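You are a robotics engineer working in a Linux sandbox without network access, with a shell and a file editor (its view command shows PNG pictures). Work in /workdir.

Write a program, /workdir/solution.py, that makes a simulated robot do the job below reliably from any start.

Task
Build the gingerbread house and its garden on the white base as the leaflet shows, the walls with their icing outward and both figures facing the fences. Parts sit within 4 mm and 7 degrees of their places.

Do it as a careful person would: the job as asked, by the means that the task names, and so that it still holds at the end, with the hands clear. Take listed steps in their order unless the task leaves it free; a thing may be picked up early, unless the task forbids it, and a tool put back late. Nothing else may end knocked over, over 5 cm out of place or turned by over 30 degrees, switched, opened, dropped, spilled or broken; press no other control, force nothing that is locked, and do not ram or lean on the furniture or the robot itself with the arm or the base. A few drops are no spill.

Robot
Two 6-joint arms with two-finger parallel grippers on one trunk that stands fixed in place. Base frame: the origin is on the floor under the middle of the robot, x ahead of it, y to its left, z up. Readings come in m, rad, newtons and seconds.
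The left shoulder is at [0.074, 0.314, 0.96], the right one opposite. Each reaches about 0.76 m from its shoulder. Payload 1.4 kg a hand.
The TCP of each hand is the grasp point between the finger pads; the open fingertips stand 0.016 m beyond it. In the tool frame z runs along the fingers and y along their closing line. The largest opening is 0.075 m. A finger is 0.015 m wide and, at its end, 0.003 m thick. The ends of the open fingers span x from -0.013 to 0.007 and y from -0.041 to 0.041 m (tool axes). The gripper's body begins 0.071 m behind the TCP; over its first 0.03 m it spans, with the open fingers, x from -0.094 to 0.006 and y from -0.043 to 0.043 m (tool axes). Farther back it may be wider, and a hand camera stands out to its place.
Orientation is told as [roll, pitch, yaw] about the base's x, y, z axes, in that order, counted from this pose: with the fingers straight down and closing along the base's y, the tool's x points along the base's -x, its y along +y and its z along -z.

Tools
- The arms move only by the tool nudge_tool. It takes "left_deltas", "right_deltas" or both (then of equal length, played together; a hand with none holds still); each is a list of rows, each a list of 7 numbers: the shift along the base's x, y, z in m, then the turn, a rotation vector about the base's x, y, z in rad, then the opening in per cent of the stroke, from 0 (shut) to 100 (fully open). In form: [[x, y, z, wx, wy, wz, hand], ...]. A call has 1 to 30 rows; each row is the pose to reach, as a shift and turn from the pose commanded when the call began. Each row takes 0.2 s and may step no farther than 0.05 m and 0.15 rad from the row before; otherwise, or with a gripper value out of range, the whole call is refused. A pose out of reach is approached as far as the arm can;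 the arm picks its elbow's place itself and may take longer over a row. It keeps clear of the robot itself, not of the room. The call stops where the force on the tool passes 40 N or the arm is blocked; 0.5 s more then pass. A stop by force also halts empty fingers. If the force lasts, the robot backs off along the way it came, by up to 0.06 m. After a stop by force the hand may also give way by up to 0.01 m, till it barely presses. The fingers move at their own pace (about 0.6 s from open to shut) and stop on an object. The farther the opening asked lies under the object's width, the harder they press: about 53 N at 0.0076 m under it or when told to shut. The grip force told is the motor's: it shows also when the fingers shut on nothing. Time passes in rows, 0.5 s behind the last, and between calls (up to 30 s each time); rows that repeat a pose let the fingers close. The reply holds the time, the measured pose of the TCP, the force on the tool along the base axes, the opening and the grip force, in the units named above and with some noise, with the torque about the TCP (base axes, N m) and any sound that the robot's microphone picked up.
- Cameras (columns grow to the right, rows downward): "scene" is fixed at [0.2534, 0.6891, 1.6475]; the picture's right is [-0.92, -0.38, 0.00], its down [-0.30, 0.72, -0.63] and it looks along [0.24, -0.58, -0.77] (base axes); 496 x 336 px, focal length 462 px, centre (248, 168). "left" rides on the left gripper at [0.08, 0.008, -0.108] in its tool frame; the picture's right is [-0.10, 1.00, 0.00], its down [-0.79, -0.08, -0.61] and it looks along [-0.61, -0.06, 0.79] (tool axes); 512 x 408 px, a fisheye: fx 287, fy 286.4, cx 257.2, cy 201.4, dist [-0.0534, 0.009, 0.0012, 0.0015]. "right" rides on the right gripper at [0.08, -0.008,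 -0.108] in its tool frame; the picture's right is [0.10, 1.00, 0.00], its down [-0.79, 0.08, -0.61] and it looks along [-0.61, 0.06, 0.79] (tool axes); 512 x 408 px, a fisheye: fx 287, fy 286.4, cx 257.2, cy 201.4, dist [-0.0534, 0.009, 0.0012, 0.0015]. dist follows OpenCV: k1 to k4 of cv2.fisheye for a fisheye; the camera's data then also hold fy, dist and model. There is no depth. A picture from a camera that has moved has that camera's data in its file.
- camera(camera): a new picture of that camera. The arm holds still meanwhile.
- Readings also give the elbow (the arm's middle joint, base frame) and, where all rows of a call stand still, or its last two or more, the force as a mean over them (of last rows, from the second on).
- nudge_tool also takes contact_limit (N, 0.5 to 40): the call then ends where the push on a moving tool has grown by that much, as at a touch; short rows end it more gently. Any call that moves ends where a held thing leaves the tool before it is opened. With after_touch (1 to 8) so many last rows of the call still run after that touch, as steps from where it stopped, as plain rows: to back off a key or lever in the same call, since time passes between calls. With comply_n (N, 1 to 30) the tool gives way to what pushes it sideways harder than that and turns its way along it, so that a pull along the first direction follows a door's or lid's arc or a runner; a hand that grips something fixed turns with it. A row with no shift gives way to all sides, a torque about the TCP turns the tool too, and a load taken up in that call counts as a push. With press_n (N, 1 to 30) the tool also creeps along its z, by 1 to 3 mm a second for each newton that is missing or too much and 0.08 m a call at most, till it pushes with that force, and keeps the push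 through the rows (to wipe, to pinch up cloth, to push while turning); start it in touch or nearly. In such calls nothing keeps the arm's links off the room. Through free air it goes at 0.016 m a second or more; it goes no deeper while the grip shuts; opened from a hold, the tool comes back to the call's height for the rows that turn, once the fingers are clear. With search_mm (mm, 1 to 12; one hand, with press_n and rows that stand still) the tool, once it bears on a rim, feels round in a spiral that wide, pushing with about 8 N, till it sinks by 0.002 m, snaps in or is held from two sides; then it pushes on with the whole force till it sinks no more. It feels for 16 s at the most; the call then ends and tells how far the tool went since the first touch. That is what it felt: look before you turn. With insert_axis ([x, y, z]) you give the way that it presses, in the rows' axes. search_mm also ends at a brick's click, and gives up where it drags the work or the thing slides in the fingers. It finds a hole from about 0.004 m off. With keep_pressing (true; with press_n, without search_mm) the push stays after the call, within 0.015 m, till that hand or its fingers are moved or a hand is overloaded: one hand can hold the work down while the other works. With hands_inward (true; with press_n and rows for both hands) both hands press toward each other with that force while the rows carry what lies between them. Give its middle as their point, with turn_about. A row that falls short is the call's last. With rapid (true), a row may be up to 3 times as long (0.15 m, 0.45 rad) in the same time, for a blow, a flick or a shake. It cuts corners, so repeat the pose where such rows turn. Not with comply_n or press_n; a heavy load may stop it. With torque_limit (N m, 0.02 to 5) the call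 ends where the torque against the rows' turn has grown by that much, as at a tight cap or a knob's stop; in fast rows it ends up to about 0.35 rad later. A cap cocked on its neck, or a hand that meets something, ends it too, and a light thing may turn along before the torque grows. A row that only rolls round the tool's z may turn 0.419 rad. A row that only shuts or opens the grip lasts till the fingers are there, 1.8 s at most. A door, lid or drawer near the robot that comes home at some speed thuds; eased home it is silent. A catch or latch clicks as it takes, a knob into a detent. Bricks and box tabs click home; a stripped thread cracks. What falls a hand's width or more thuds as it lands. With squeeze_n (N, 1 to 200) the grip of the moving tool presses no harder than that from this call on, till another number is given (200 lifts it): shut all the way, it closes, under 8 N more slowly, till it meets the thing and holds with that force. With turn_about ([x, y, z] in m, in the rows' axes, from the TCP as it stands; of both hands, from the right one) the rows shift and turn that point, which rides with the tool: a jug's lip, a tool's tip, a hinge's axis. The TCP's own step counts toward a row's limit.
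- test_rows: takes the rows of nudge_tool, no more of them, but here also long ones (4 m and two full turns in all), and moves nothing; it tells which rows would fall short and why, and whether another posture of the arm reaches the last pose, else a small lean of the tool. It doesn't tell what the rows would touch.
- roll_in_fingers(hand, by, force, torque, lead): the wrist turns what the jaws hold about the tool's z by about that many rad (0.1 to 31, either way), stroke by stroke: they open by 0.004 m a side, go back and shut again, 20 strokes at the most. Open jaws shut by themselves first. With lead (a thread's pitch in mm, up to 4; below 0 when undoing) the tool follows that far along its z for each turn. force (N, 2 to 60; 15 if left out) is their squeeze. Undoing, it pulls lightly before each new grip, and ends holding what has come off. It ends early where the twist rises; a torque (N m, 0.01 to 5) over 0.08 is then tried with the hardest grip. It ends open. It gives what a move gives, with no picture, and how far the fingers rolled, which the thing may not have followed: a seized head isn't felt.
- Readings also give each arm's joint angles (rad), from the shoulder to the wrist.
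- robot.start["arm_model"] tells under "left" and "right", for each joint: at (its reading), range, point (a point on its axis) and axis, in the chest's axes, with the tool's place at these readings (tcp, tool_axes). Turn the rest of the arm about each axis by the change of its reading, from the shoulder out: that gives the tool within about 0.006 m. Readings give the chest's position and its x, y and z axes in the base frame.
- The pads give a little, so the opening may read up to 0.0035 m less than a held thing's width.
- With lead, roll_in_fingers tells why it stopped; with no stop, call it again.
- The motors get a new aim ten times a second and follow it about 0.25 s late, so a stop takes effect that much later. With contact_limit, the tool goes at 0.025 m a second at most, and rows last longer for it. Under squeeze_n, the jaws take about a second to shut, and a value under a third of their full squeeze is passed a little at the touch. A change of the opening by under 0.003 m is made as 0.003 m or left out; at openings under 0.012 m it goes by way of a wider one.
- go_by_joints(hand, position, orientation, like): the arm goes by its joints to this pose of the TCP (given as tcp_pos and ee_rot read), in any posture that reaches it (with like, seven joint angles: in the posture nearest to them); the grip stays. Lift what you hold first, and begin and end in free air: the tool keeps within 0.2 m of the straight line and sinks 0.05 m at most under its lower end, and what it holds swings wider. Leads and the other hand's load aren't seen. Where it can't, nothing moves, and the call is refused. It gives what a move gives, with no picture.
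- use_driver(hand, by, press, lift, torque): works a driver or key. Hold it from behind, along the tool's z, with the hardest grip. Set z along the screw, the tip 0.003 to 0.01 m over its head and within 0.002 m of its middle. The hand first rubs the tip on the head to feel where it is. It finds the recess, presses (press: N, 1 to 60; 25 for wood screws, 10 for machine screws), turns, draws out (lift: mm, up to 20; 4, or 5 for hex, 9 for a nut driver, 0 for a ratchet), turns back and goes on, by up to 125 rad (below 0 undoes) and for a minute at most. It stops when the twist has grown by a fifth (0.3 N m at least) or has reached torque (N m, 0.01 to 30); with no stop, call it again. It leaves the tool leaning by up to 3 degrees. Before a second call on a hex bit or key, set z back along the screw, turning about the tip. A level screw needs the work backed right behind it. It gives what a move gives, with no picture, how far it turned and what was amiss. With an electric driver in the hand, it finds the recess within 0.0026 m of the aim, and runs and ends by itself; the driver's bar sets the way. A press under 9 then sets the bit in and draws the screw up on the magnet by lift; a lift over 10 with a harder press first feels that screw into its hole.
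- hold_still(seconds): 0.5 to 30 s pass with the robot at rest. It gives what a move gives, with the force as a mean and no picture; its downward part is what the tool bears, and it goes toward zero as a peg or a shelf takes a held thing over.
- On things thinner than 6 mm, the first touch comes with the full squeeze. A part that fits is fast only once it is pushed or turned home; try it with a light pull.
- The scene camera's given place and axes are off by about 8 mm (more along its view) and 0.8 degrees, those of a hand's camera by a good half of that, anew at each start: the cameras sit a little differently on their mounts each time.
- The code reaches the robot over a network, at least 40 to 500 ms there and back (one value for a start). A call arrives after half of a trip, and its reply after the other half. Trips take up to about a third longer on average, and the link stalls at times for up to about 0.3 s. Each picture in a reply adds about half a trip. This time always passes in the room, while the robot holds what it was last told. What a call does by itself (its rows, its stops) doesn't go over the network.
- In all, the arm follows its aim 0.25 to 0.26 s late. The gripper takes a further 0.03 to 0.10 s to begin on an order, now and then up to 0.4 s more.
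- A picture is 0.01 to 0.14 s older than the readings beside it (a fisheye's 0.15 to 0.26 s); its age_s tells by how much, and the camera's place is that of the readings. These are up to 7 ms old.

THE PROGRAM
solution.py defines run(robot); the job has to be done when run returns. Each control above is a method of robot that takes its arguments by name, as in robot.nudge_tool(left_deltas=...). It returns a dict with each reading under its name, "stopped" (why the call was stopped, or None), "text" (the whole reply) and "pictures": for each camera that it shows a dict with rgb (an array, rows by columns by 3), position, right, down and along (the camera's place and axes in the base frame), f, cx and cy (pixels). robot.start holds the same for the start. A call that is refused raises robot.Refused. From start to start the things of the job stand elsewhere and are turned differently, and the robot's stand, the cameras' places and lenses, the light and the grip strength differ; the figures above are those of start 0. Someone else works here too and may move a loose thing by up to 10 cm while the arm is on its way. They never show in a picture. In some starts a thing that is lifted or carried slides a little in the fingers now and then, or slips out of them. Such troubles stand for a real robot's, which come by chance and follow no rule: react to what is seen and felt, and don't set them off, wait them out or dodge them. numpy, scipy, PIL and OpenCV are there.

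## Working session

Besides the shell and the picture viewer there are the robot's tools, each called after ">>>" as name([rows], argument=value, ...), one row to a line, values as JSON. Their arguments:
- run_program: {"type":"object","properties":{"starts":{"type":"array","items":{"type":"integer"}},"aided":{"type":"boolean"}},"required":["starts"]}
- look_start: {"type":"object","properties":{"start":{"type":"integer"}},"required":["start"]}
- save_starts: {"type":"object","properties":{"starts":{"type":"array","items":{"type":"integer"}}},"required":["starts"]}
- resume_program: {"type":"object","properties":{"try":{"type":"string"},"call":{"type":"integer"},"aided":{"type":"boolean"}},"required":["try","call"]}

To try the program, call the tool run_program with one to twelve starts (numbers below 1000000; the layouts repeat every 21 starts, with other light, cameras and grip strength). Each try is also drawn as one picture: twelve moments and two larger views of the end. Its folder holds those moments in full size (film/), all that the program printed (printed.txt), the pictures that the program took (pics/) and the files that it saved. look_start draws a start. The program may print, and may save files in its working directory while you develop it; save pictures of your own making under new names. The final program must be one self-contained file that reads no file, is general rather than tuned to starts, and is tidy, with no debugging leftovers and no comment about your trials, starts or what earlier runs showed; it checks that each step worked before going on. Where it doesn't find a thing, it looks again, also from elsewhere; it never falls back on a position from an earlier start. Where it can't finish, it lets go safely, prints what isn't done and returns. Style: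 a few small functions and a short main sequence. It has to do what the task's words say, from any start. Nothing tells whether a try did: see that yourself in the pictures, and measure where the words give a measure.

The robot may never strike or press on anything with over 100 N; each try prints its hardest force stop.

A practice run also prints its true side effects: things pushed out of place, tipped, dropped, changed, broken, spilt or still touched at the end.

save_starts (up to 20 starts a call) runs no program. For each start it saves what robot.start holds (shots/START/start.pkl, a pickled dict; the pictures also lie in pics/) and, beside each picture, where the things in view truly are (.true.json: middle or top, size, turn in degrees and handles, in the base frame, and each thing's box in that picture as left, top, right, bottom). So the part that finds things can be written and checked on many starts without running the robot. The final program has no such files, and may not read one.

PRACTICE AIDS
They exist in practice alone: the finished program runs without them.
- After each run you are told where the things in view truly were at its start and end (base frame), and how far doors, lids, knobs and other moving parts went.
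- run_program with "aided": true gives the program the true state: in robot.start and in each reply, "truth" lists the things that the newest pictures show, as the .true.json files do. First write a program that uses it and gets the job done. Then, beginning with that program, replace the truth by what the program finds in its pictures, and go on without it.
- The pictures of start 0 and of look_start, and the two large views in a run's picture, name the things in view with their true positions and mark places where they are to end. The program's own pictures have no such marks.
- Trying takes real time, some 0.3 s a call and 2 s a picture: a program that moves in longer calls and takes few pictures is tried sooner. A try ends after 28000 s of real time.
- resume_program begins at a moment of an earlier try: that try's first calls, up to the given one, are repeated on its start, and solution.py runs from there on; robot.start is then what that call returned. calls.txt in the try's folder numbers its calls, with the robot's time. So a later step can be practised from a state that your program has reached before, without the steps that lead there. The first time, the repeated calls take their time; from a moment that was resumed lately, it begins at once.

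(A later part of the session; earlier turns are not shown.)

```bash
cd /workdir; cat src/p3_vision.py src/p4_arm.py
```

```text
# ---------------------------------------------------------------- pictures, and fitting shapes to them

FINE = 2
PIVOT = np.array([0.5, 0, 0.85])
TONE = np.array([[1 / 3, 1 / 3, 1 / 3], [.8, -.8, 0], [.4, .4, -.8]], np.float32)


class View:
    """A picture with its lens and its pose (x right, y down, z ahead)."""

    def __init__(self, picture):
        self.pose = pose(picture['position'], Rotation.from_matrix(np.c_[picture['right'], picture['down'], picture['along']]).as_rotvec())
        self.focal = np.array([picture['f'], picture.get('fy', picture['f'])])
        self.centre = np.array([picture['cx'], picture['cy']])
        self.dist = picture.get('dist')
        self.rgb = np.asarray(picture['rgb'], np.float32) / 180
        self.size = np.array(self.rgb.shape[1::-1])
        self.masks, self.grid = [], None

    def bent(self, angle):
        return np.tan(np.minimum(angle, 1.5)) if self.dist is None else angle * np.polyval([*self.dist[::-1], 1], angle ** 2)

    def pixels(self, points):
        """Where points, given in the camera's own frame, show in the picture."""
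        off = np.hypot(points[..., :1], points[..., 1:2]) + 1e-12
        return points[..., :2] / off * self.bent(np.arctan2(off, points[..., 2:])) * self.focal + self.centre

    def project(self, points):
        return self.pixels(apply(inv(self.pose), points))

    def sight(self, pixels):
        """Unit rays through pixels, in the camera's own frame."""
        flat = (np.asarray(pixels) - self.centre) / self.focal
        angles = np.linspace(0, 1.5, 3000)
        angle = np.interp(np.linalg.norm(flat, axis=-1, keepdims=True), self.bent(angles), angles)
        return np.concatenate([unit(flat) * np.sin(angle), np.cos(angle)], -1)

    def rays(self):
        if self.grid is None:
            self.grid = self.sight(np.dstack(np.meshgrid(*[(np.arange(n * FINE) + 0.5) / FINE - 0.5 for n in self.size]))).astype(np.float32)
        return self.grid


def render(view, bodies):
    """The colour, the distance and the number of the body (-1 for none) at each sub-pixel."""
    rays = view.rays()
    depth, shown = np.full(rays.shape[:2], 3, np.float32), np.zeros(rays.shape[:2], np.int32)
    colours, owners = [(0, 0, 0.3)], [-1]
    for number, body in enumerate(bodies):
        local = inv(view.pose) @ body.pose
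        points = apply(local, body.points)
        dots = np.clip((view.pixels(points) + 0.5) * FINE - 0.5, -9000, 9000)
        end = 0
        for face in body.faces:
            start, ends = end, end + np.cumsum([len(loop) for loop in face.loops])
            end = ends[-1]
            normal = (local[:3, :3] @ face.normal).astype(np.float32)
            offset = float(normal @ points[start])
            x0, y0 = np.maximum(dots[start:end].min(0), 0).astype(int)
            x1, y1 = np.minimum(dots[start:end].max(0) + 2, view.size * FINE).astype(int)
            if offset > -1e-5 or x1 <= x0 or y1 <= y0 or points[start:end, 2].max() < 0:
                continue
            mask = np.zeros((y1 - y0, x1 - x0), np.uint8)
            for a, b in zip([start, *ends], ends):
                cv2.fillPoly(mask, [np.round((dots[a:b] - (x0, y0)) * 16).astype(np.int32)], int(a == start), shift=4)
            distance = offset / np.minimum(rays[y0:y1, x0:x1] @ normal, -1e-6)
            distance = np.minimum(distance, np.linalg.norm(points[start:end], axis=1).max())
            nearer = (mask > 0) & (distance < depth[y0:y1, x0:x1])
            np.copyto(depth[y0:y1, x0:x1], distance, where=nearer)
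            np.copyto(shown[y0:y1, x0:x1], len(colours), where=nearer)
            colours.append(face.colour * (0.65 + 0.35 * body.pose[2, :3] @ face.normal))
            owners.append(number)
    return np.array(colours, np.float32)[shown], depth, np.array(owners, np.int16)[shown]


def showing(bodies, eye, target):
    """How many dots of the first body would show in a small picture taken from the eye toward the target."""
    along = unit(target - eye)
    right = unit(np.cross(along, X + 0.3 * Y))
    view = View(dict(position=eye, right=right, down=np.cross(along, right), along=along, f=70, cx=24, cy=24, rgb=np.zeros((48, 48, 3))))
    return (render(view, bodies)[2] == 0).sum()


def sample(image, pixels):
    pixels = pixels.astype(np.float32)
    return cv2.remap(image, pixels[..., 0], pixels[..., 1], cv2.INTER_LINEAR, borderMode=cv2.BORDER_REPLICATE)


def tones(rgb):
    """Colours as brightness and two hues, such that shade counts little."""
    total = rgb.sum(-1, keepdims=True) + 0.06
    return np.concatenate([0.14 * np.log(total), rgb @ TONE[1:].T / total], -1)


def balanced(seen, drawn, usable):
    """The picture with the brightness and the colour cast of the drawing."""
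    return seen / np.maximum(np.median(seen[usable] / drawn[usable], 0), 0.1) if usable.sum() > 300 else seen


class Edges:
    """Points on the edges that the bodies should show in a view, and how well the picture matches at each shift across them."""
    STEP, HALF, CELL = 0.5, 6, 4

    def __init__(self, view, bodies, masks, reach):
        colour, depth, owner = render(view, bodies + masks)
        drawn = cv2.GaussianBlur(cv2.resize(colour, tuple(view.size), interpolation=cv2.INTER_AREA) @ TONE.T, (0, 0), 0.8)
        hidden = cv2.dilate((owner[::FINE, ::FINE] >= len(bodies)).astype(np.uint8), np.ones((11, 11))) > 0
        seen = cv2.GaussianBlur(balanced(view.rgb, colour[::FINE, ::FINE], (owner[::FINE, ::FINE] >= 0) & ~hidden), (0, 0), 0.5)
        pixels, across = self.strongest(drawn, hidden)
        sides = np.clip(np.round((pixels[:, None] + across[:, None] * [[1.5], [-1.5]] + 0.5) * FINE - 0.5), 0, view.size * FINE - 1).astype(int)
        nearer, owners = depth[sides[..., 1], sides[..., 0]].argmin(1), owner[sides[..., 1], sides[..., 0]]
        x, y = sides[np.arange(len(sides)), nearer].T
        keep = (owner[y, x] >= 0) & (owner[y, x] < len(bodies))
        pixels, across, x, y, outer = pixels[keep], (across * (2 * nearer - 1)[:, None])[keep], x[keep], y[keep], owners.min(1)[keep] < 0
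        self.view, self.owner, self.pixels, self.across = view, owner[y, x], pixels, across
        self.points = apply(view.pose, view.rays()[y, x] * depth[y, x, None])
        moved = view.project(self.points + 1e-4 * np.eye(3)[:, None]) - view.project(self.points)
        self.slope = (moved * across).sum(-1).T / 1e-4
        if len(x):
            seen = self.profiles(seen, self.HALF + round(reach / self.STEP))
            self.score = self.match(self.profiles(drawn, self.HALF), seen @ TONE.T)
            self.score[outer] = self.match_outline(colour[y, x][outer], seen[outer])

    def strongest(self, drawn, hidden):
        """The strongest straight edge in each cell of the drawing, and the direction across it."""
        gx, gy = cv2.Sobel(drawn, -1, 1, 0), cv2.Sobel(drawn, -1, 0, 1)
        xx, xy, yy = (gx * gx).sum(-1), (gx * gy).sum(-1), (gy * gy).sum(-1)
        power = np.where((np.hypot(xx - yy, 2 * xy) > 0.85 * (xx + yy)) & ~hidden, xx + yy, 0)
        power = cv2.copyMakeBorder(power[4:-4, 4:-4], 4, 4, 4, 4, cv2.BORDER_CONSTANT)
        ridge = np.where(power >= 0.7 * cv2.dilate(xx + yy, np.ones((3, 3))), power, 0)
        rows, columns = np.array(ridge.shape) // self.CELL
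        cells = ridge[:rows * self.CELL, :columns * self.CELL].reshape(rows, self.CELL, columns, self.CELL).swapaxes(1, 2).reshape(rows, columns, -1)
        row, column = np.nonzero(cells.max(-1) > 0.12)
        down, right = np.divmod(cells.argmax(-1)[row, column], self.CELL)
        x, y = column * self.CELL + right, row * self.CELL + down
        angle = 0.5 * np.arctan2(2 * xy[y, x], (xx - yy)[y, x])
        return np.c_[x, y], np.c_[np.cos(angle), np.sin(angle)]

    def profiles(self, image, half):
        """Colours along lines across the edges, from their nearer side outward."""
        return sample(image, self.pixels[:, None] + self.across[:, None] * (np.arange(-half, half + 1) * self.STEP)[:, None])

    def slopes(self, profiles):
        return np.lib.stride_tricks.sliding_window_view(np.diff(profiles, axis=1), 2 * self.HALF, 1)

    def match(self, drawn, seen):
        wanted, found = self.slopes(drawn)[:, 0], self.slopes(seen)
        power = (wanted ** 2).sum((1, 2))[:, None]
        return np.einsum('nck,ntck->nt', wanted, found) / np.sqrt(power * (np.einsum('ntck,ntck->nt', found, found) + 0.1 * power))

    def match_outline(self, colours, seen):
        """Before an unknown background any step will do that leads away from the body's hue, or to something much brighter."""
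        step, found = unit(np.exp(-0.5 * ((np.arange(2 * self.HALF) - self.HALF + 0.5) / 2) ** 2)), self.slopes(seen @ TONE.T)
        sharp = np.linalg.norm(found @ step, axis=-1) / np.sqrt(np.einsum('ntck,ntck->nt', found, found) + 6e-4)
        off = np.linalg.norm(np.maximum(tones(seen) - tones(colours)[:, None] - (0.04, 0, 0), (0, -9, -9)), axis=-1)
        inner, outer = off[:, 2:2 - 2 * self.HALF], off[:, 2 * self.HALF - 2:-2]
        return sharp * np.clip((outer - inner) / 0.06, 0, 1) * np.clip(1.8 - inner / 0.14, 0, 1)


def twist(motion):
    """The rigid motion (shift, turn) about the pivot."""
    return pose(PIVOT + motion[..., :3], motion[..., 3:]) @ pose(-PIVOT)


def motion_of(t):
    return np.concatenate([at(t, PIVOT) - PIVOT, rotvec(t)], -1)


def loose(things, frame, shifts, turns):
    """A freedom: the things may move together by about so many mm along and degrees about the frame's axes."""
    sizes = np.r_[np.broadcast_to(shifts, 3) * MM, np.broadcast_to(turns, 3) * DEG]
    steps = np.diag(sizes)[sizes > 0] * 1e-3
    return dict.fromkeys(things, motion_of(frame @ pose(steps[:, :3], steps[:, 3:]) @ inv(frame)).T * 1e3)


def search(rates, score, now, spread):
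    """Roughly the unknowns that bring most edges onto a match, by sampling ever more narrowly."""
    luck, middle = np.random.default_rng(0), score.shape[1] // 2
    some = luck.permutation(len(score))[:500]
    rates, reward = rates[some] / Edges.STEP, np.maximum(score[some], 0) ** 3
    mean, cover = now, np.eye(len(now)) * spread ** 2
    for blur in middle * np.geomspace(0.12, 1.2 / middle, 12):
        soft = np.pad(gaussian_filter1d(reward, blur, 1), ((0, 0), (1, 1)), constant_values=reward.mean())
        trials = np.vstack([mean, luck.multivariate_normal(mean, cover, 600, method='cholesky')])
        shifts = np.clip((trials - now) @ rates.T + middle + 1.5, 0, soft.shape[1] - 1).astype(int)
        merit = soft[np.arange(len(some)), shifts].sum(1) - 0.1 * (trials ** 2).sum(1)
        best = trials[np.argsort(-merit)[:40]]
        cover = 0.25 * cover + 0.75 * (best - mean).T @ (best - mean) / len(best)
        mean = best[:15].mean(0)
    return mean


def settle(rates, score, now, guess):
    """Least squares on the nearest matches; gives the unknowns, their covariance and which edges agree."""
    shifts, rows = (np.arange(score.shape[1]) - score.shape[1] // 2) * Edges.STEP, np.arange(len(score))
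    for width in (3, 2, 1.5, 1, 1, 0.8):
        expected = rates @ (guess - now)
        k = np.clip((score - 0.15 * ((shifts - expected[:, None]) / width) ** 2).argmax(1), 1, len(shifts) - 2)
        for _ in range(2):
            k = np.clip(k + np.argmax([score[rows, k + d] for d in (-1, 0, 1)], 0) - 1, 1, len(shifts) - 2)
        before, peak, after = (score[rows, k + d] for d in (-1, 0, 1))
        found = shifts[k] + Edges.STEP * np.clip((after - before) / np.maximum(4 * peak - 2 * before - 2 * after, 1e-6), -1, 1)
        weight = np.clip((peak - 0.4) / 0.4, 0, 1) / (1 + ((found - expected) / width) ** 2) ** 2 / 1.5 ** 2
        cover = np.linalg.inv(np.eye(len(now)) + rates.T * weight @ rates)
        guess = cover @ (rates.T * weight @ (found + rates @ now))
    return guess, cover, (peak > 0.55) & (abs(found - rates @ (guess - now)) < 1.3)


def fit(views, bodies, masks, freedoms, reaches=(14, 4)):
    """Moves views and bodies till the drawing matches the pictures; masks only hide things.

    A freedom maps things to their motions, one column for each unknown of unit spread.
    Gives each freedom's unknowns with their covariance, and for each body how many edge points agree, of how many.
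    """
    ends = np.cumsum([0] + [next(iter(freedom.values())).shape[1] for freedom in freedoms])
    basis = collections.defaultdict(lambda: np.zeros((6, ends[-1])))
    for freedom, a, b in zip(freedoms, ends, ends[1:]):
        for thing, motions in freedom.items():
            basis[thing][:, a:b] = motions
    now = np.zeros(ends[-1])
    for reach in reaches:
        edges = [e for e in (Edges(view, bodies, masks + view.masks, reach) for view in views) if len(e.owner)]
        if not edges:
            raise Trouble('nothing of the kit is in view')
        rates = np.vstack([np.einsum('ni,nik->nk', np.c_[e.slope, np.cross(e.points - PIVOT, e.slope)],
                                     np.array([basis[body] for body in bodies])[e.owner] - basis[e.view]) for e in edges])
        score, owner = np.vstack([e.score for e in edges]), np.concatenate([e.owner for e in edges])
        guess = search(rates, score, now, reach / reaches[0]) if reach > 5 else now
        guess, cover, agree = settle(rates, score, now, guess)
        for thing, motions in basis.items():
            thing.pose = twist(motions @ (guess - now)) @ thing.pose
        now = guess
    return ([(now[a:b], cover[a:b, a:b]) for a, b in zip(ends, ends[1:])],
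            {body: np.array([agree[owner == i].sum(), (owner == i).sum()]) for i, body in enumerate(bodies)})


# ---------------------------------------------------------------- finding things by their colours

class Chart:
    """A view's colours, and how badly the known things explain each of its pixels; with none known, all is taken for table."""

    def __init__(self, view, known):
        drawn, _, owner = (layer[::FINE, ::FINE] for layer in render(view, known + view.masks))
        hidden = cv2.dilate((owner >= len(known)).astype(np.uint8), np.ones((13, 13)))
        hidden[np.linalg.norm(np.dstack(np.meshgrid(*map(np.arange, view.size))) - view.centre, axis=-1) > 290] = 1
        hidden[[0, -1]] = hidden[:, [0, -1]] = 1
        self.view, self.clear = view, hidden == 0
        self.tones = tones(cv2.GaussianBlur(balanced(view.rgb, drawn, (owner >= 0) & self.clear), (0, 0), 1.5))
        self.unexplained = np.where(owner < 0, 0.3, self.misfit(cv2.GaussianBlur(drawn, (0, 0), 1.5))) if known else self.misfit(np.array(WOOD))

    def misfit(self, colour):
        return np.minimum(np.linalg.norm(self.tones - tones(colour), axis=-1) / 0.2, 1)

    def gain(self, colour, points):
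        """How much better the colour would explain the picture at these points."""
        return sample(((self.unexplained - self.misfit(colour)) * self.clear).astype(np.float32), self.view.project(points))


def floor_plan(middle, reach, cell):
    """A level grid round a place; its rows run toward -y."""
    steps = np.arange(-round(reach / cell), round(reach / cell) + 1) * cell
    return middle + np.dstack(np.broadcast_arrays(steps, -steps[:, None], 0))


def scan(charts, faces, rests, grid):
    """For each way to rest, the area in m^2 that a thing would newly explain at each point of the grid, judged by its upper faces.

    What it would explain just round itself counts against a point, as that tells of something larger.
    """
    cell, gains = grid[0, 1, 0] - grid[0, 0, 0], {}
    cells = int(np.linalg.norm(outline_points(faces), axis=1).max() / cell) + 5
    above = View(dict(position=2 * Z, right=X, down=-Y, along=-Z, f=2 / cell, cx=cells, cy=cells, rgb=np.zeros((2 * cells + 1,) * 2 + (3,))))
    palette = np.unique([face.colour for face in faces], axis=0)
    for rest in rests:
        drawn, depth, owner = render(above, [Body('', faces, rest)])
        heights, kinds = 2 - depth * above.rays()[..., 2], np.linalg.norm(drawn[..., None, :] - palette, axis=-1).argmin(-1)
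        layers = []
        for kind in np.unique(kinds[owner >= 0]):
            shape = (owner >= 0) & (kinds == kind)
            key = kind, round(np.median(heights[shape]) / MM)
            if key not in gains:
                gains[key] = sum(chart.gain(palette[kind], grid + Z * key[1] * MM) for chart in charts)
            layers.append((gains[key], shape))
        ring = cv2.dilate((owner >= 0).astype(np.uint8), np.ones((2 * round(7 * MM * FINE / cell) + 1,) * 2)) & (owner < 0)
        layers.append((-0.6 * np.maximum(max(layers, key=lambda layer: layer[1].sum())[0], 0), ring))
        yield cell ** 2 * sum(cv2.filter2D(gain, -1, cv2.resize(shape.astype(np.float32), tuple(above.size), interpolation=cv2.INTER_AREA),
                                           borderType=cv2.BORDER_CONSTANT) for gain, shape in layers)


def peaks(areas, grid, count):
    """The highest local peaks of a scan, each with its point of the grid."""
    rows, columns = np.nonzero(areas == cv2.dilate(areas, np.ones((15, 15))))
    return leaders(zip(areas[rows, columns], grid[rows, columns]), count)


def leaders(scored, count=1):
    """Of (score, ...) tuples, those that score highest."""
    return sorted(scored, key=lambda item: -item[0])[:count]


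# ---------------------------------------------------------------- an arm: its calibration, its hand and its motion

STROKE, PAD = 75 * MM, 8 * MM
FINGER_SKINS, HAND_SKIN = [skin(faces) for faces in FINGERS], skin(PALM + CAMERA, 11 * MM)


class Arm:
    """Poses are true ones in the base frame; joint angles are as the motors read them."""
    DOUBT = np.array([16, 16, 8, 15, 15, 25] + [10, 15, 20, 40, 20, 20] + [5, 5] + [4, 4, 5, 7, 7, 7]) * 1e-3
    FRICTION, DROOP = np.array([[5, 15, 10, 9, 9.5, 8], [0, -3.5, -6, 0, 0, 0]]) * 1e-3

    def __init__(self, robot, name):
        self.robot, self.name, self.side = robot, name, 1 if name == 'left' else -1
        self.errors, self.doubt, self.slop = np.zeros(len(self.DOUBT)), np.diag(self.DOUBT), pose()
        self.read(robot.start)
        self.sent, self.aim, self.grip = forward(self.q, self.side), self.q, self.opening
        self.mount = inv(self.sent) @ View(robot.start['pictures'][name]).pose
        self.friction, self.droop = self.FRICTION, self.DROOP
        self.part, self.hold, self.share = None, None, 1

    def read(self, reply):
        turn = Rotation.from_euler('xyz', reply[self.name + '_ee_rot']).as_rotvec()
        self.q = inverse(pose(reply[self.name + '_tcp_pos'], turn) @ FINGERS_DOWN, self.side)[0]
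        self.opening, self.squeeze, self.reply = reply[self.name + '_opening'], reply[self.name + '_grip_force'], reply

    # The errors are: the arm's footing (6), joint offsets (6), sag of shoulder and wrist (2), the camera's seat (6).
    # The slop is what they left unexplained at the last look.

    @staticmethod
    def offsets(q, errors):
        sag = errors[..., 12:14] * np.sin(np.stack([q[..., 1], q[..., 1:4].sum(-1)], -1))
        return errors[..., 6:12] + sag @ np.eye(6)[[1, 3]]

    def tool_at(self, q, errors=None):
        errors = self.errors if errors is None else errors
        return self.slop @ twist(errors[..., :6]) @ forward(q + self.offsets(q, errors), self.side)

    def camera_at(self, q, errors=None):
        errors = self.errors if errors is None else errors
        return self.tool_at(q, errors) @ self.mount @ pose(errors[..., 14:17], errors[..., 17:])

    @property
    def tool(self):
        return self.tool_at(self.q)

    def joints(self, tools):
        """Joint angles for tool pose(s), and the leeway in m (a radian of joint travel counts as 0.15 m)."""
        q, spare = inverse(inv(self.slop @ twist(self.errors[:6])) @ tools, self.side)
        q = q - self.offsets(q, self.errors)
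        travel = np.minimum(np.delete(q - JOINT_MIN, 2, -1).min(-1), (JOINT_MAX - q).min(-1))
        return q, np.minimum(spare - 4 * MM, 0.15 * (travel - 0.03))

    def nearest(self, tool):
        """Joint angles for a tool pose; if it is out of reach, those that miss it least at the pads or the held part's foot."""
        q, bounds = self.joints(tool)[0], (JOINT_MIN + 0.017, JOINT_MAX - 0.017)
        if (q == np.clip(q, *bounds)).all():
            return q
        points = apply(self.hold, self.part.foot) if self.part else [Z * PAD]

        def miss(angles):
            tried = self.tool_at(angles)
            return np.r_[(apply(tried, points) - apply(tool, points)).ravel() / len(points) ** 0.5, 0.02 * rotvec(tried @ inv(tool))] / MM

        return least_squares(miss, np.clip(q, *bounds), bounds=bounds, max_nfev=25).x

    def hand(self, tool=None):
        tool = self.tool if tool is None else tool
        return [Body('hand', PALM, tool)] + [Body('hand', faces, tool @ pose(Y * side * self.opening / 2)) for faces, side in zip(FINGERS, (1, -1))]

    def limb(self):
        """Cubes that stand for the forearm, the wrist and the camera."""
        return [Body('arm', CAMERA, self.tool)] + [Body('arm', CUBE, pose(centre)) for centre in self.spheres(self.q)]

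    def load(self):
        return apply(self.hold, skin(self.part.faces)) if self.part else ()

    def view(self):
        view = View(self.robot.camera(camera=self.name)['pictures'][self.name])
        self.q, self.slop = inverse(view.pose @ inv(self.mount), self.side)[0], pose()
        view.pose, view.masks = self.camera_at(self.q), self.hand()
        return view

    def freedom(self, view, riders):
        """How the doubt about the errors would move the view and what rides with the hand."""
        tried = self.errors + self.doubt.T * 1e-3
        moves = [motion_of(place(self.q, tried) @ inv(place(self.q))).T * 1e3 for place in (self.camera_at, self.tool_at)]
        return {view: moves[0], **dict.fromkeys(riders, moves[1])}

    def learn(self, view, unknowns, cover):
        self.errors = self.errors + self.doubt @ unknowns
        self.slop = view.pose @ inv(self.camera_at(self.q))
        self.doubt = np.linalg.cholesky(self.doubt @ cover @ self.doubt.T + np.diag(self.DOUBT * 0.004) ** 2)

    def spheres(self, q):
        """Centres of 4 cm spheres that cover the forearm and the wrist."""
        _, elbow, first, wrist = links(q + self.offsets(q, self.errors), self.side)
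        motor = unit(np.cross(np.cross(Z, wrist - shoulder(self.side)), first - wrist))
        centres = [elbow + (first - elbow) * share for share in (0.2, 0.4, 0.6, 0.8, 1)] + [(first + wrist) / 2, wrist, wrist + 0.06 * motor]
        return apply(twist(self.errors[:6]), np.stack(centres, -2))

    def between(self, a, b, pace):
        distance, angle = gap(forward(a, self.side), forward(b, self.side))
        count = int(max(distance / 0.04, angle / 0.13, abs(b - a).max() / 0.15) / pace) + 1
        return list(np.linspace(a, b, count + 1)[1:])

    def send(self, aims, opening=None, **options):
        """Gives the motors these aims in turn. A light grip is at times told as lost, so the squeeze decides about that."""
        aims = np.clip(aims, JOINT_MIN - [0, 0, 0.1, 0, 0, 0], JOINT_MAX)
        aims = np.array([step for a, b in zip([self.aim, *aims], aims) for step in self.between(a, b, 1)])
        self.grip = self.grip if opening is None else np.clip(opening, 0, STROKE)
        tools = forward(aims[:30], self.side)
        rows = np.c_[tools[:, :3, 3] - self.sent[:3, 3], rotvec(tools @ inv(self.sent)), np.full(len(tools), min(100, 100 * self.grip / STROKE))]
        reply = self.robot.nudge_tool(**{self.name + '_deltas': rows.tolist()}, **options)
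        self.read(reply)
        self.sent, self.aim, rest = tools[-1], aims[:30][-1], aims[30:]
        if reply['stopped'] or 'out of reach' in reply['text']:
            self.sent, self.aim = forward(self.q, self.side), self.q
        if reply['stopped']:
            row = re.search(r'row (\d+).*left the tool', reply['stopped'] or '')
            if not row:
                raise Trouble(f'the {self.name} arm was stopped: {reply["stopped"]}')
            rest = aims[int(row[1]) - 1:]
        if self.part and self.squeeze < 1.2:
            raise Lost(self.part)
        if len(rest):
            self.send(rest, **options)

    def follow(self, path, pace=0.7, **options):
        """Goes through joint angles, aiming ahead of each joint by its friction; at rest that lead is taken back."""
        lead, aims = np.clip(self.aim - self.droop - self.q, -self.friction, self.friction), []
        for a, b, speed in zip([self.q, *path], path, np.broadcast_to(pace, len(path))):
            lead = np.where(abs(b - a) > 0.002, np.sign(b - a) * self.friction, lead)
            aims += [step + self.droop + lead for step in self.between(a, b, speed)]
        self.send(aims + [aims[-1], aims[-1], path[-1] + self.droop], **options)

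    def glide(self, tools, pace, **options):
        """Goes through tool poses along straight lines."""
        path = []
        for a, b in zip([self.tool, *tools], tools):
            distance, angle = gap(a, b)
            path += map(self.nearest, blend(a, b, np.linspace(0, 1, int(max(distance, 0.15 * angle) / (10 * MM)) + 2)[1:]))
        self.follow(path, pace, **options)

    def approach(self, start, end):
        """Comes slowly to the end pose with all joints under way, and learns their friction and droop from what they miss by."""
        first, last = self.nearest(start), self.nearest(end)
        way = np.where(last - first > -0.004, 1, -1)
        first = last - way * np.maximum(abs(last - first), 0.02)
        self.follow([first, last + 0.4 * (first - last), last], (0.5, 0.15, 0.07))
        miss = np.clip(last - self.q, -0.008, 0.008)
        self.friction = np.clip(self.friction + 0.3 * miss * way, 0.4 * self.FRICTION, 1.8 * self.FRICTION)
        self.droop = np.clip(self.droop + 0.55 * miss, self.DROOP - 0.012, self.DROOP + 0.012)

    def jaws(self, opening):
        self.send([self.aim], opening)

    def pinch(self, width):
        """Closes lightly on a part and tells whether the jaws hold it.

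        Counted from shut, the jaws stop at whole millimetres, under 12 mm at even ones. Asked for a little more than such a stop,
        they go there gently; asked for a little less, they snap at the part and crush it.
        """
        before, t0 = self.opening, self.reply['clock']
        self.jaws(2 * MM * np.floor((width - 0.5 * MM) / (2 * MM)) + (0.5 if width < 13 * MM else 0.3) * MM)
        note('pinch %.1f > %.1f mm %.1f N %.1f s' % (before / MM, self.opening / MM, self.squeeze, self.reply['clock'] - t0))
        return self.squeeze > 2

    def let_go(self, opening):
        self.part = None
        self.send([self.q + self.droop], opening)
```

```bash
cd /workdir; cat src/p5_room.py src/p6a_scene.py src/p6b_find.py
```

```text
# ---------------------------------------------------------------- free room

SHELF = block(box(0, 0, 350, 900), 600, 885, GREY) + block(box(-50, 0, 300, 160), 885, 1500, GREY)
SURROUNDS = block(box(200, 0, 900, 900), -40, -12, WOOD) + loft(level(box(350, 50, 306, 500), -12), level(box(400, 50, 206, 500), 330), WHITE)
LOWER_HALF = unit(np.array([p for p in itertools.product((-1, 0, 1), (-1, 0, 1), (-1, 0)) if any(p)], float)) * 0.042


class Room:
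    """How high the things stand, over a grid of the base frame; also spread sideways by some margins."""
    CELL, CORNER, SIZE = 2 * MM, np.array([-0.2, -0.8]), (650, 800)
    MARGINS = np.array([0, 2, 4, 6, 10, 16, 24]) * MM

    def __init__(self, bodies, shunned=None):
        heights = np.zeros(self.SIZE, np.float32)
        if shunned is not None:
            np.maximum.at(heights, self.cells(shunned), shunned[:, 2] + 25 * MM)
            heights = self.spread(heights, 25 * MM)
        for body, face in ((body, face) for body in bodies for face in body.faces):
            normal = body.pose[:3, :3] @ face.normal
            if normal[2] > 0.05:
                loop = apply(body.pose, face.loops[0])
                mask = np.zeros(self.SIZE, np.uint8)
                cv2.fillPoly(mask, [np.round((apply(body.pose, edge)[:, 1::-1] - self.CORNER[::-1]) / self.CELL * 16).astype(np.int32)
                                    for edge in face.loops], 1, shift=4)
                i, j = np.nonzero(mask)
                z = (normal @ loop[0] - (np.c_[i, j] * self.CELL + self.CORNER) @ normal[:2]) / normal[2]
                heights[i, j] = np.maximum(heights[i, j], np.minimum(z, loop[:, 2].max()))
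        self.layers = np.stack([self.spread(heights, margin) for margin in self.MARGINS], -1)

    def spread(self, heights, margin):
        return cv2.dilate(heights, cv2.getStructuringElement(cv2.MORPH_ELLIPSE, (2 * round(margin / self.CELL) + 1,) * 2))

    def cells(self, points):
        return tuple(np.moveaxis(np.clip((points[..., :2] - self.CORNER) / self.CELL + 0.5, 0, np.subtract(self.SIZE, 1)).astype(np.int32), -1, 0))

    def height(self, points, margin=0):
        return self.layers[..., np.searchsorted(self.MARGINS, margin)][self.cells(points)]

    def clearance(self, points):
        """The least distance from each set of points to the things, up to the largest margin; negative inside them."""
        above = (points[..., 2:].astype(np.float32) - self.layers[self.cells(points)]).min(-2)
        return np.where(above[..., 0] < 0, above[..., 0], np.minimum(above, self.MARGINS).max(-1))


def arm_points(arm, q, opening, load=()):
    """Points on the hand, the wrist and the load (given in the tool's frame) at joint angles q."""
    tool = arm.tool_at(q)
    apart = tool[..., None, :3, 1] * np.asarray(opening)[..., None, None] / 2
    wrist = (arm.spheres(q)[..., None, :] + LOWER_HALF).reshape(*q.shape[:-1], -1, 3)
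    return np.concatenate([apply(tool, np.vstack([HAND_SKIN, np.reshape(load, (-1, 3))])), wrist,
                           apply(tool, FINGER_SKINS[0]) + apart, apply(tool, FINGER_SKINS[1]) - apart], -2)


def raised(arm, q, height):
    """Joint angles that hold the tool higher and a little nearer, turned about as before."""
    tool = arm.tool_at(q)
    inward = unit((shoulder(arm.side) - tool[:3, 3]) * (1, 1, 0))
    return np.clip(arm.joints(pose(height * (Z + 0.3 * inward)) @ tool)[0], JOINT_MIN + 0.04, JOINT_MAX - 0.04) if height else q


def route(arm, room, goal, load=()):
    """The lowest way by the joints to the goal that keeps clear of the things; nearer to them only at its ends."""
    ends = room.clearance(arm_points(arm, np.array([arm.q, goal]), arm.opening, load))
    best, heights = (-np.inf, None), (0, 0.03, 0.07, 0.12)
    for first, last, middle in sorted(itertools.product(heights, heights, (0, 0.06, 0.14)), key=sum):
        a, b = raised(arm, arm.q, first), raised(arm, goal, last)
        path = [a, raised(arm, (a + b) / 2, middle), b, goal]
        steps = np.array([q for p, r in zip([arm.q, *path], path) for q in arm.between(p, r, 0.35)])
        gone = np.cumsum(np.linalg.norm(np.diff(arm.tool_at(np.vstack([arm.q, steps]))[:, :3, 3], axis=0), axis=1))
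        wanted = np.minimum(15 * MM, np.minimum(ends[0] + 0.15 * gone, ends[1] + 0.15 * (gone[-1] - gone)) - 2.5 * MM)
        spare = (room.clearance(arm_points(arm, steps, arm.opening, load)) - wanted).min()
        if spare >= 0:
            return path
        best = max(best, (spare, path), key=lambda item: item[0])
    if best[0] < -6 * MM:
        raise Trouble(f'the {arm.name} arm has no free way')
    return best[1]


# ---------------------------------------------------------------- what is known of the kit, and looking at it

BOARD_HEIGHT = 0.752
BACK, NOWHERE = pose(-Z * 45 * MM), pose(-Z)


class Seat:
    """A place for a part: a pose on a support, the depth and width of its slot, and the poses by which the part comes there."""

    def __init__(self, support, place, depth=0, width=0, way=(), catches=()):
        self.support, self.place, self.depth, self.width = support, place, depth * MM, width * MM
        self.catches, self.up = [height * MM for height in (depth, *catches) if height], place[2, :3]
        self.way = list(way) or [self.above(self.depth + 28 * MM)]

    def above(self, height):
        return pose(self.up * height)

    @property
    def pose(self):
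        return self.support.pose @ self.place


def spot(x, y, z=0, yaw=0):
    return pose(np.array([x, y, z]) * MM, Z * yaw * DEG)


class Scene:
    def __init__(self, robot):
        self.arms = [Arm(robot, 'left'), Arm(robot, 'right')]
        kit = pose((0.54, 0, BOARD_HEIGHT))
        self.board, self.base = Body('board', BOARD, kit), Body('base', BASE, kit)
        self.parts = [Body(kind, SHAPES[kind], kit @ spot(x, y)) for kind, x, y in RACKED]
        for part, (kind, x, y) in zip(self.parts, RACKED):
            part.seat = Seat(self.board, spot(x, y), 16 if kind == 'stick' else RACK_TOP, 10)
        self.parts += [Body(kind, SHAPES[kind], NOWHERE) for kind in ('roof', 'roof', 'chimney')]
        self.luck = np.random.default_rng(0)

    def on(self, support):
        return [support] + [part for part in self.parts if part.seat and part.seat.support is support]

    def other(self, arm):
        return self.arms[arm is self.arms[0]]

    def table(self):
        return Body('table', TABLE, self.board.pose)

    def room(self, *but, shunned=None):
        things = [self.board, self.base, Body('', SURROUNDS, self.board.pose), Body('', SHELF, pose())] + [part for part in self.parts if part.seat]
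        return Room([thing for thing in things if thing not in but], shunned)

    def travel(self, arm, goal, opening=None):
        """Takes an arm through free air to joint angles."""
        other = self.other(arm)
        room = self.room(shunned=arm_points(other, other.q, other.opening, other.load()))
        arm.follow(route(arm, room, goal, arm.load()), opening=opening)

    def ready(self, arm, tool, opening):
        """Brings the open hand to just before a grip. First the fingers shut once in free air, which sets their count."""
        self.park(self.other(arm))
        rises = np.array([raised(arm, arm.q, height) for height in (0, 0.03, 0.07, 0.12)])
        k = np.argmax(np.minimum(self.room().clearance(arm_points(arm, rises, 0)), 10 * MM))
        if k:
            self.travel(arm, rises[k])
        arm.jaws(0)
        arm.jaws(opening)
        self.travel(arm, arm.nearest(tool @ BACK))

    def park(self, arm):
        goal = inverse(pose((0.24, 0.5 * arm.side, 0.99)) @ FINGERS_DOWN, arm.side)[0]
        if abs(goal - arm.q).max() > 0.1:
            self.travel(arm, goal)

    def look(self, *arms, reaches=(14, 4), slid=1):
        """Takes pictures and places them by the board and the base; the arms' calibrations learn from that."""
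        views, freedoms = [arm.view() for arm in arms], []
        for arm, view in zip(arms, views):
            riders = view.masks + [arm.part] * bool(arm.part)
            if arm.part:
                arm.part.pose = arm.tool @ arm.hold
            freedoms += [arm.freedom(view, riders), loose([view] + riders, view.pose, 0.7, 0.15)]
        for arm, view in zip(arms, views):
            view.masks = view.masks + self.other(arm).hand() + self.other(arm).limb()
        freedoms.append(loose(self.on(self.base), self.base.pose, (slid, slid, 0), (0, 0, 0.3 * slid)))
        found, agree = fit(views, [self.board, self.base], self.parts, freedoms, reaches)
        for arm, view, (unknowns, cover) in zip(arms, views, found[::2]):
            arm.learn(view, unknowns, cover)
        note('look %s %s' % (agree[self.base], agree[self.board]))
        return views

    def refine(self, views, part, freedom, reaches=(10, 4)):
        """Fits a part to placed views; gives the share of its edges that agree."""
        good, total = fit(views, [self.board, self.base] + self.parts + [self.table()], [], [freedom], reaches)[1][part]
        return good / (total + 10)

    def find_kit(self):
        """Finds the board in the pictures of both hands, and starts their calibration."""
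        for x, y, pitch in ((0.3, 0.19, 0), (0.42, 0.19, -20), (0.3, 0.33, -10), (0.36, 0.16, 10)):
            views = []
            for arm in self.arms:
                arm.follow([inverse(pose((x, y * arm.side, 0.99), Y * pitch * DEG) @ FINGERS_DOWN, arm.side)[0]])
                arm.errors, arm.doubt = np.zeros(len(arm.DOUBT)), np.diag(arm.DOUBT)
                views.append(arm.view())
            grid, kit = floor_plan(np.array([0.54, 0, BOARD_HEIGHT]), 0.55, 5 * MM), self.on(self.board) + [self.base]
            rests = spin(Z, np.arange(-16, 17, 4) * DEG)
            scans = scan([Chart(view, []) for view in views], BOARD + BASE, rests, grid)
            place = leaders((area, pose(point) @ rest) for rest, areas in zip(rests, scans) for area, point in peaks(areas, grid, 1))[0][1]
            for body in kit:
                body.pose = place @ body.seat.place if body.seat else place
            for arm, view, doubt in zip(self.arms, views, (1, 0)):
                freedoms = [arm.freedom(view, view.masks), loose([view] + view.masks, view.pose, 1.5, 0.3),
                            loose(kit, place, np.array([15, 15, 0]) * doubt + 0.01, np.array([0, 0, 2]) * doubt)]
                found, agree = fit([view], [self.board, self.base] + self.parts, [], freedoms, (44, 22, 10, 4))
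                arm.learn(view, *found[0])
                view.agree = agree
            if all(view.agree[self.base][0] > 0.6 * view.agree[self.base][1] + 20 for view in views):
                return
        raise Trouble('the kit was not found')

    def vantages(self, arm, target, distances, room, dip=0.6):
        """Joint angles from which the arm's camera looks down at the target, well clear of the things."""
        tools = pose(turn=self.luck.uniform(-0.8, 0.8, (2500, 3)) * (1, 1, 0)) @ spin(Z, self.luck.uniform(-2.4, 2.4, 2500)) @ FINGERS_DOWN
        cameras = tools @ arm.mount
        rays = unit(cameras[:, :3, 2] - 0.3 * cameras[:, :3, 1])
        tools[:, :3, 3] = target - self.luck.uniform(*distances, (2500, 1)) * rays - cameras[:, :3, 3]
        q, leeway = arm.joints(tools)
        q = q[(leeway > 8 * MM) & (rays[:, 2] < -dip) & (tools[:, 2, 3] > BOARD_HEIGHT + 0.09)][:300]
        return q[room.clearance(arm_points(arm, q, arm.opening)) > 20 * MM] if len(q) else q

    def inspect(self, place, part=None):
        """Pictures of a place from two sides, taken by the nearer arm; the first is from above, or where the part that is there shows best."""
        arm, views = self.arms[int(place[1] < 0)], []
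        self.park(self.other(arm))
        for far, dip in ((0.27, 0.65), (0.34, 0.45), (0.5, 0.3)):
            q = self.vantages(arm, place, (far - 0.09, far), self.room(), min(dip, 0.4) if part else dip)
            if len(q) > 10:
                break
        else:
            return views
        eyes = arm.camera_at(q)[:, :3, 3]
        sides = unit(eyes - place)
        first = self.clearest(eyes, part) if part else np.argmax(sides[:, 2] - 0.1 * abs(q - arm.q).max(1))
        for k in first, np.argmax(np.linalg.norm(sides - sides[first], axis=1) - 0.15 * abs(q - q[first]).max(1)):
            self.travel(arm, q[k], 40 * MM)
            views += self.look(arm)
        return views

    def watch(self, arm, part, tools):
        """Sends the other arm to where it sees most of a part that the arm will bring through these tool poses; gives the arms that can look."""
        other, place = self.other(arm), tools[-1] @ arm.hold
        room = self.room(shunned=np.vstack(arm_points(arm, arm.joints(np.array(tools + [tools[-1] @ BACK]))[0], 30 * MM, arm.load())))
        there = Body(part.name, part.faces, place)
        q = self.vantages(other, there.middle, (0.22, 0.42), room, 0.35)
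        if not len(q):
            return [arm]
        self.travel(other, q[self.clearest(other.camera_at(q)[:, :3, 3], there, arm.hand(tools[-1]))])
        return [arm, other]

    def clearest(self, eyes, part, more=()):
        """Which of the eyes sees most of a part."""
        facing = abs(unit(eyes - part.middle) @ part.pose[:3, 2 if part.name == 'roof' else 0]) * (part.name not in ('chimney', 'stick'))
        promise = (0.2 + facing) / np.linalg.norm(eyes - part.middle, axis=1) * self.luck.uniform(0.7, 1, len(eyes))
        things = [part, *more] + [other for other in self.parts if other.seat and other is not part]
        return max(np.argsort(-promise)[:30], key=lambda k: showing(things, eyes[k], part.middle) * np.linalg.norm(eyes[k] - part.middle) ** 0.5)

    def calibrate(self, arm):
        """Looks at the kit from the postures that teach most about the arm's errors."""
        for x, y in ((-40, 60), (-20, 130), (0, 20), (-60, 100)):
            q = self.vantages(arm, at(self.board.pose, np.array([x, y * arm.side, 20]) * MM), (0.24, 0.26), self.room())
            if len(q):
                tried = arm.errors + arm.doubt.T[:, None] * 1e-3
                moves = inv(arm.camera_at(q)) @ arm.camera_at(q, tried)
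                unsure = np.sqrt(((moves[..., :3, 3] * 3) ** 2).sum((0, 2)) + ((moves[..., :3, :3] - np.eye(3)) ** 2).sum((0, 2, 3)) / 2)
                self.travel(arm, q[np.argmax(unsure / (4 + abs(q - arm.q).max(1)))])
                self.look(arm, reaches=(30, 10, 4))


# ---------------------------------------------------------------- finding parts that lie loose

SWEEP = [(-20, -240), (-110, -40), (150, -150), (60, 40), (-80, 220), (90, 250), (-200, -200), (-200, 120), (180, 100), (0, 380)]
ON_ITS_SIDES = [spin(axis, turn * DEG) for axis in (X, Y) for turn in (90, -90)]
RESTS = {'roof': [pose()], 'chimney': [pose(), ON_ITS_SIDES[0], ON_ITS_SIDES[2], spin(X, np.pi)], 'stick': ON_ITS_SIDES[:1],
         **dict.fromkeys(OUTLINES, ON_ITS_SIDES[2:])}


def lying(part, place, rest, yaw):
    """The pose in which a part lies with its middle over a place."""
    points = apply(rest, part.points)
    return pose(place, Z * yaw * DEG) @ pose(-(points.min(0) + points.max(0) * (1, 1, 0)) / (2, 2, 1)) @ rest


def guesses(scene, views, part, place):
    """The poses round a place in which the part would explain the views best, each unlike the others."""
    known = [scene.table(), scene.board, scene.base] + [other for other in scene.parts if other.seat]
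    grid = floor_plan(place, 0.22, 2.5 * MM)
    grid[..., 2] = scene.room(*scene.parts).height(grid, 6 * MM)
    allowed = (abs(apply(inv(scene.board.pose), grid)[..., :2] - (-20 * MM, 30 * MM)) < (210 * MM, 370 * MM)).all(-1)
    rests = [lying(part, np.zeros(3), rest, yaw) for rest in RESTS[part.name] for yaw in range(0, 180 if part.name == 'roof' else 360, 15)]
    scans, found = scan([Chart(view, known) for view in views], part.faces, rests, grid), []
    for area, guess in leaders(((area, pose(point) @ rest) for rest, areas in zip(rests, scans) for area, point in peaks(areas * allowed, grid, 3)), 999):
        if area > 1e-4 and all(np.any(np.array(gap(guess, other)) > (25 * MM, 40 * DEG)) for other in found):
            found.append(guess)
    return found[:10]


def identify(scene, views, part, place):
    """Fits a part round a place in every likely way; gives the best share of agreeing edges and leaves it in that pose."""
    fits, tilt = [(0, NOWHERE)], 1 if part.name == 'chimney' else 5
    for part.pose in guesses(scene, views, part, place):
        fits.append((scene.refine(views, part, loose([part], pose(part.middle), (3, 3, tilt), (tilt, tilt, 6)), (14, 8, 4)), part.pose))
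        note('guess %.2f' % fits[-1][0], inv(scene.board.pose) @ part.pose, part)
        if fits[-1][0] > 0.8:
            break
    share, part.pose = leaders(fits)[0]
    return share


def find(scene, part, seats=()):
    """Looks for a part in the given slots, then where it was last, then all over the board and round it."""
    places = [part.middle] * int(part.pose[2, 3] > 0) + [at(scene.board.pose, (x * MM, y * MM, 0)) for x, y in SWEEP]
    part.seat = None
    for seat in (seat for seat in seats if seat.depth):
        part.pose = seat.pose
        share = scene.refine(scene.inspect(part.middle, part), part, sway(part, seat, 2), (14, 4))
        note('in slot %.2f' % share, inv(seat.pose) @ part.pose, part)
        if share > 0.45:
            part.seat = seat
            return
    for place in places:
        for closer in (False, True):
            part.pose, place = NOWHERE, np.r_[place[:2], BOARD_HEIGHT]
            views = scene.inspect(place)
            share = identify(scene, views, part, place) if views else 0
            if share > (0.45 if closer else 0.7) + 0.15 * (part.name in OUTLINES):
                part.seat = Seat(scene.board, inv(scene.board.pose) @ part.pose)
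                return
            if share < 0.28:
                break
            place = part.middle
    part.pose = NOWHERE
    raise Trouble(f'the {part.name} was not found')
```

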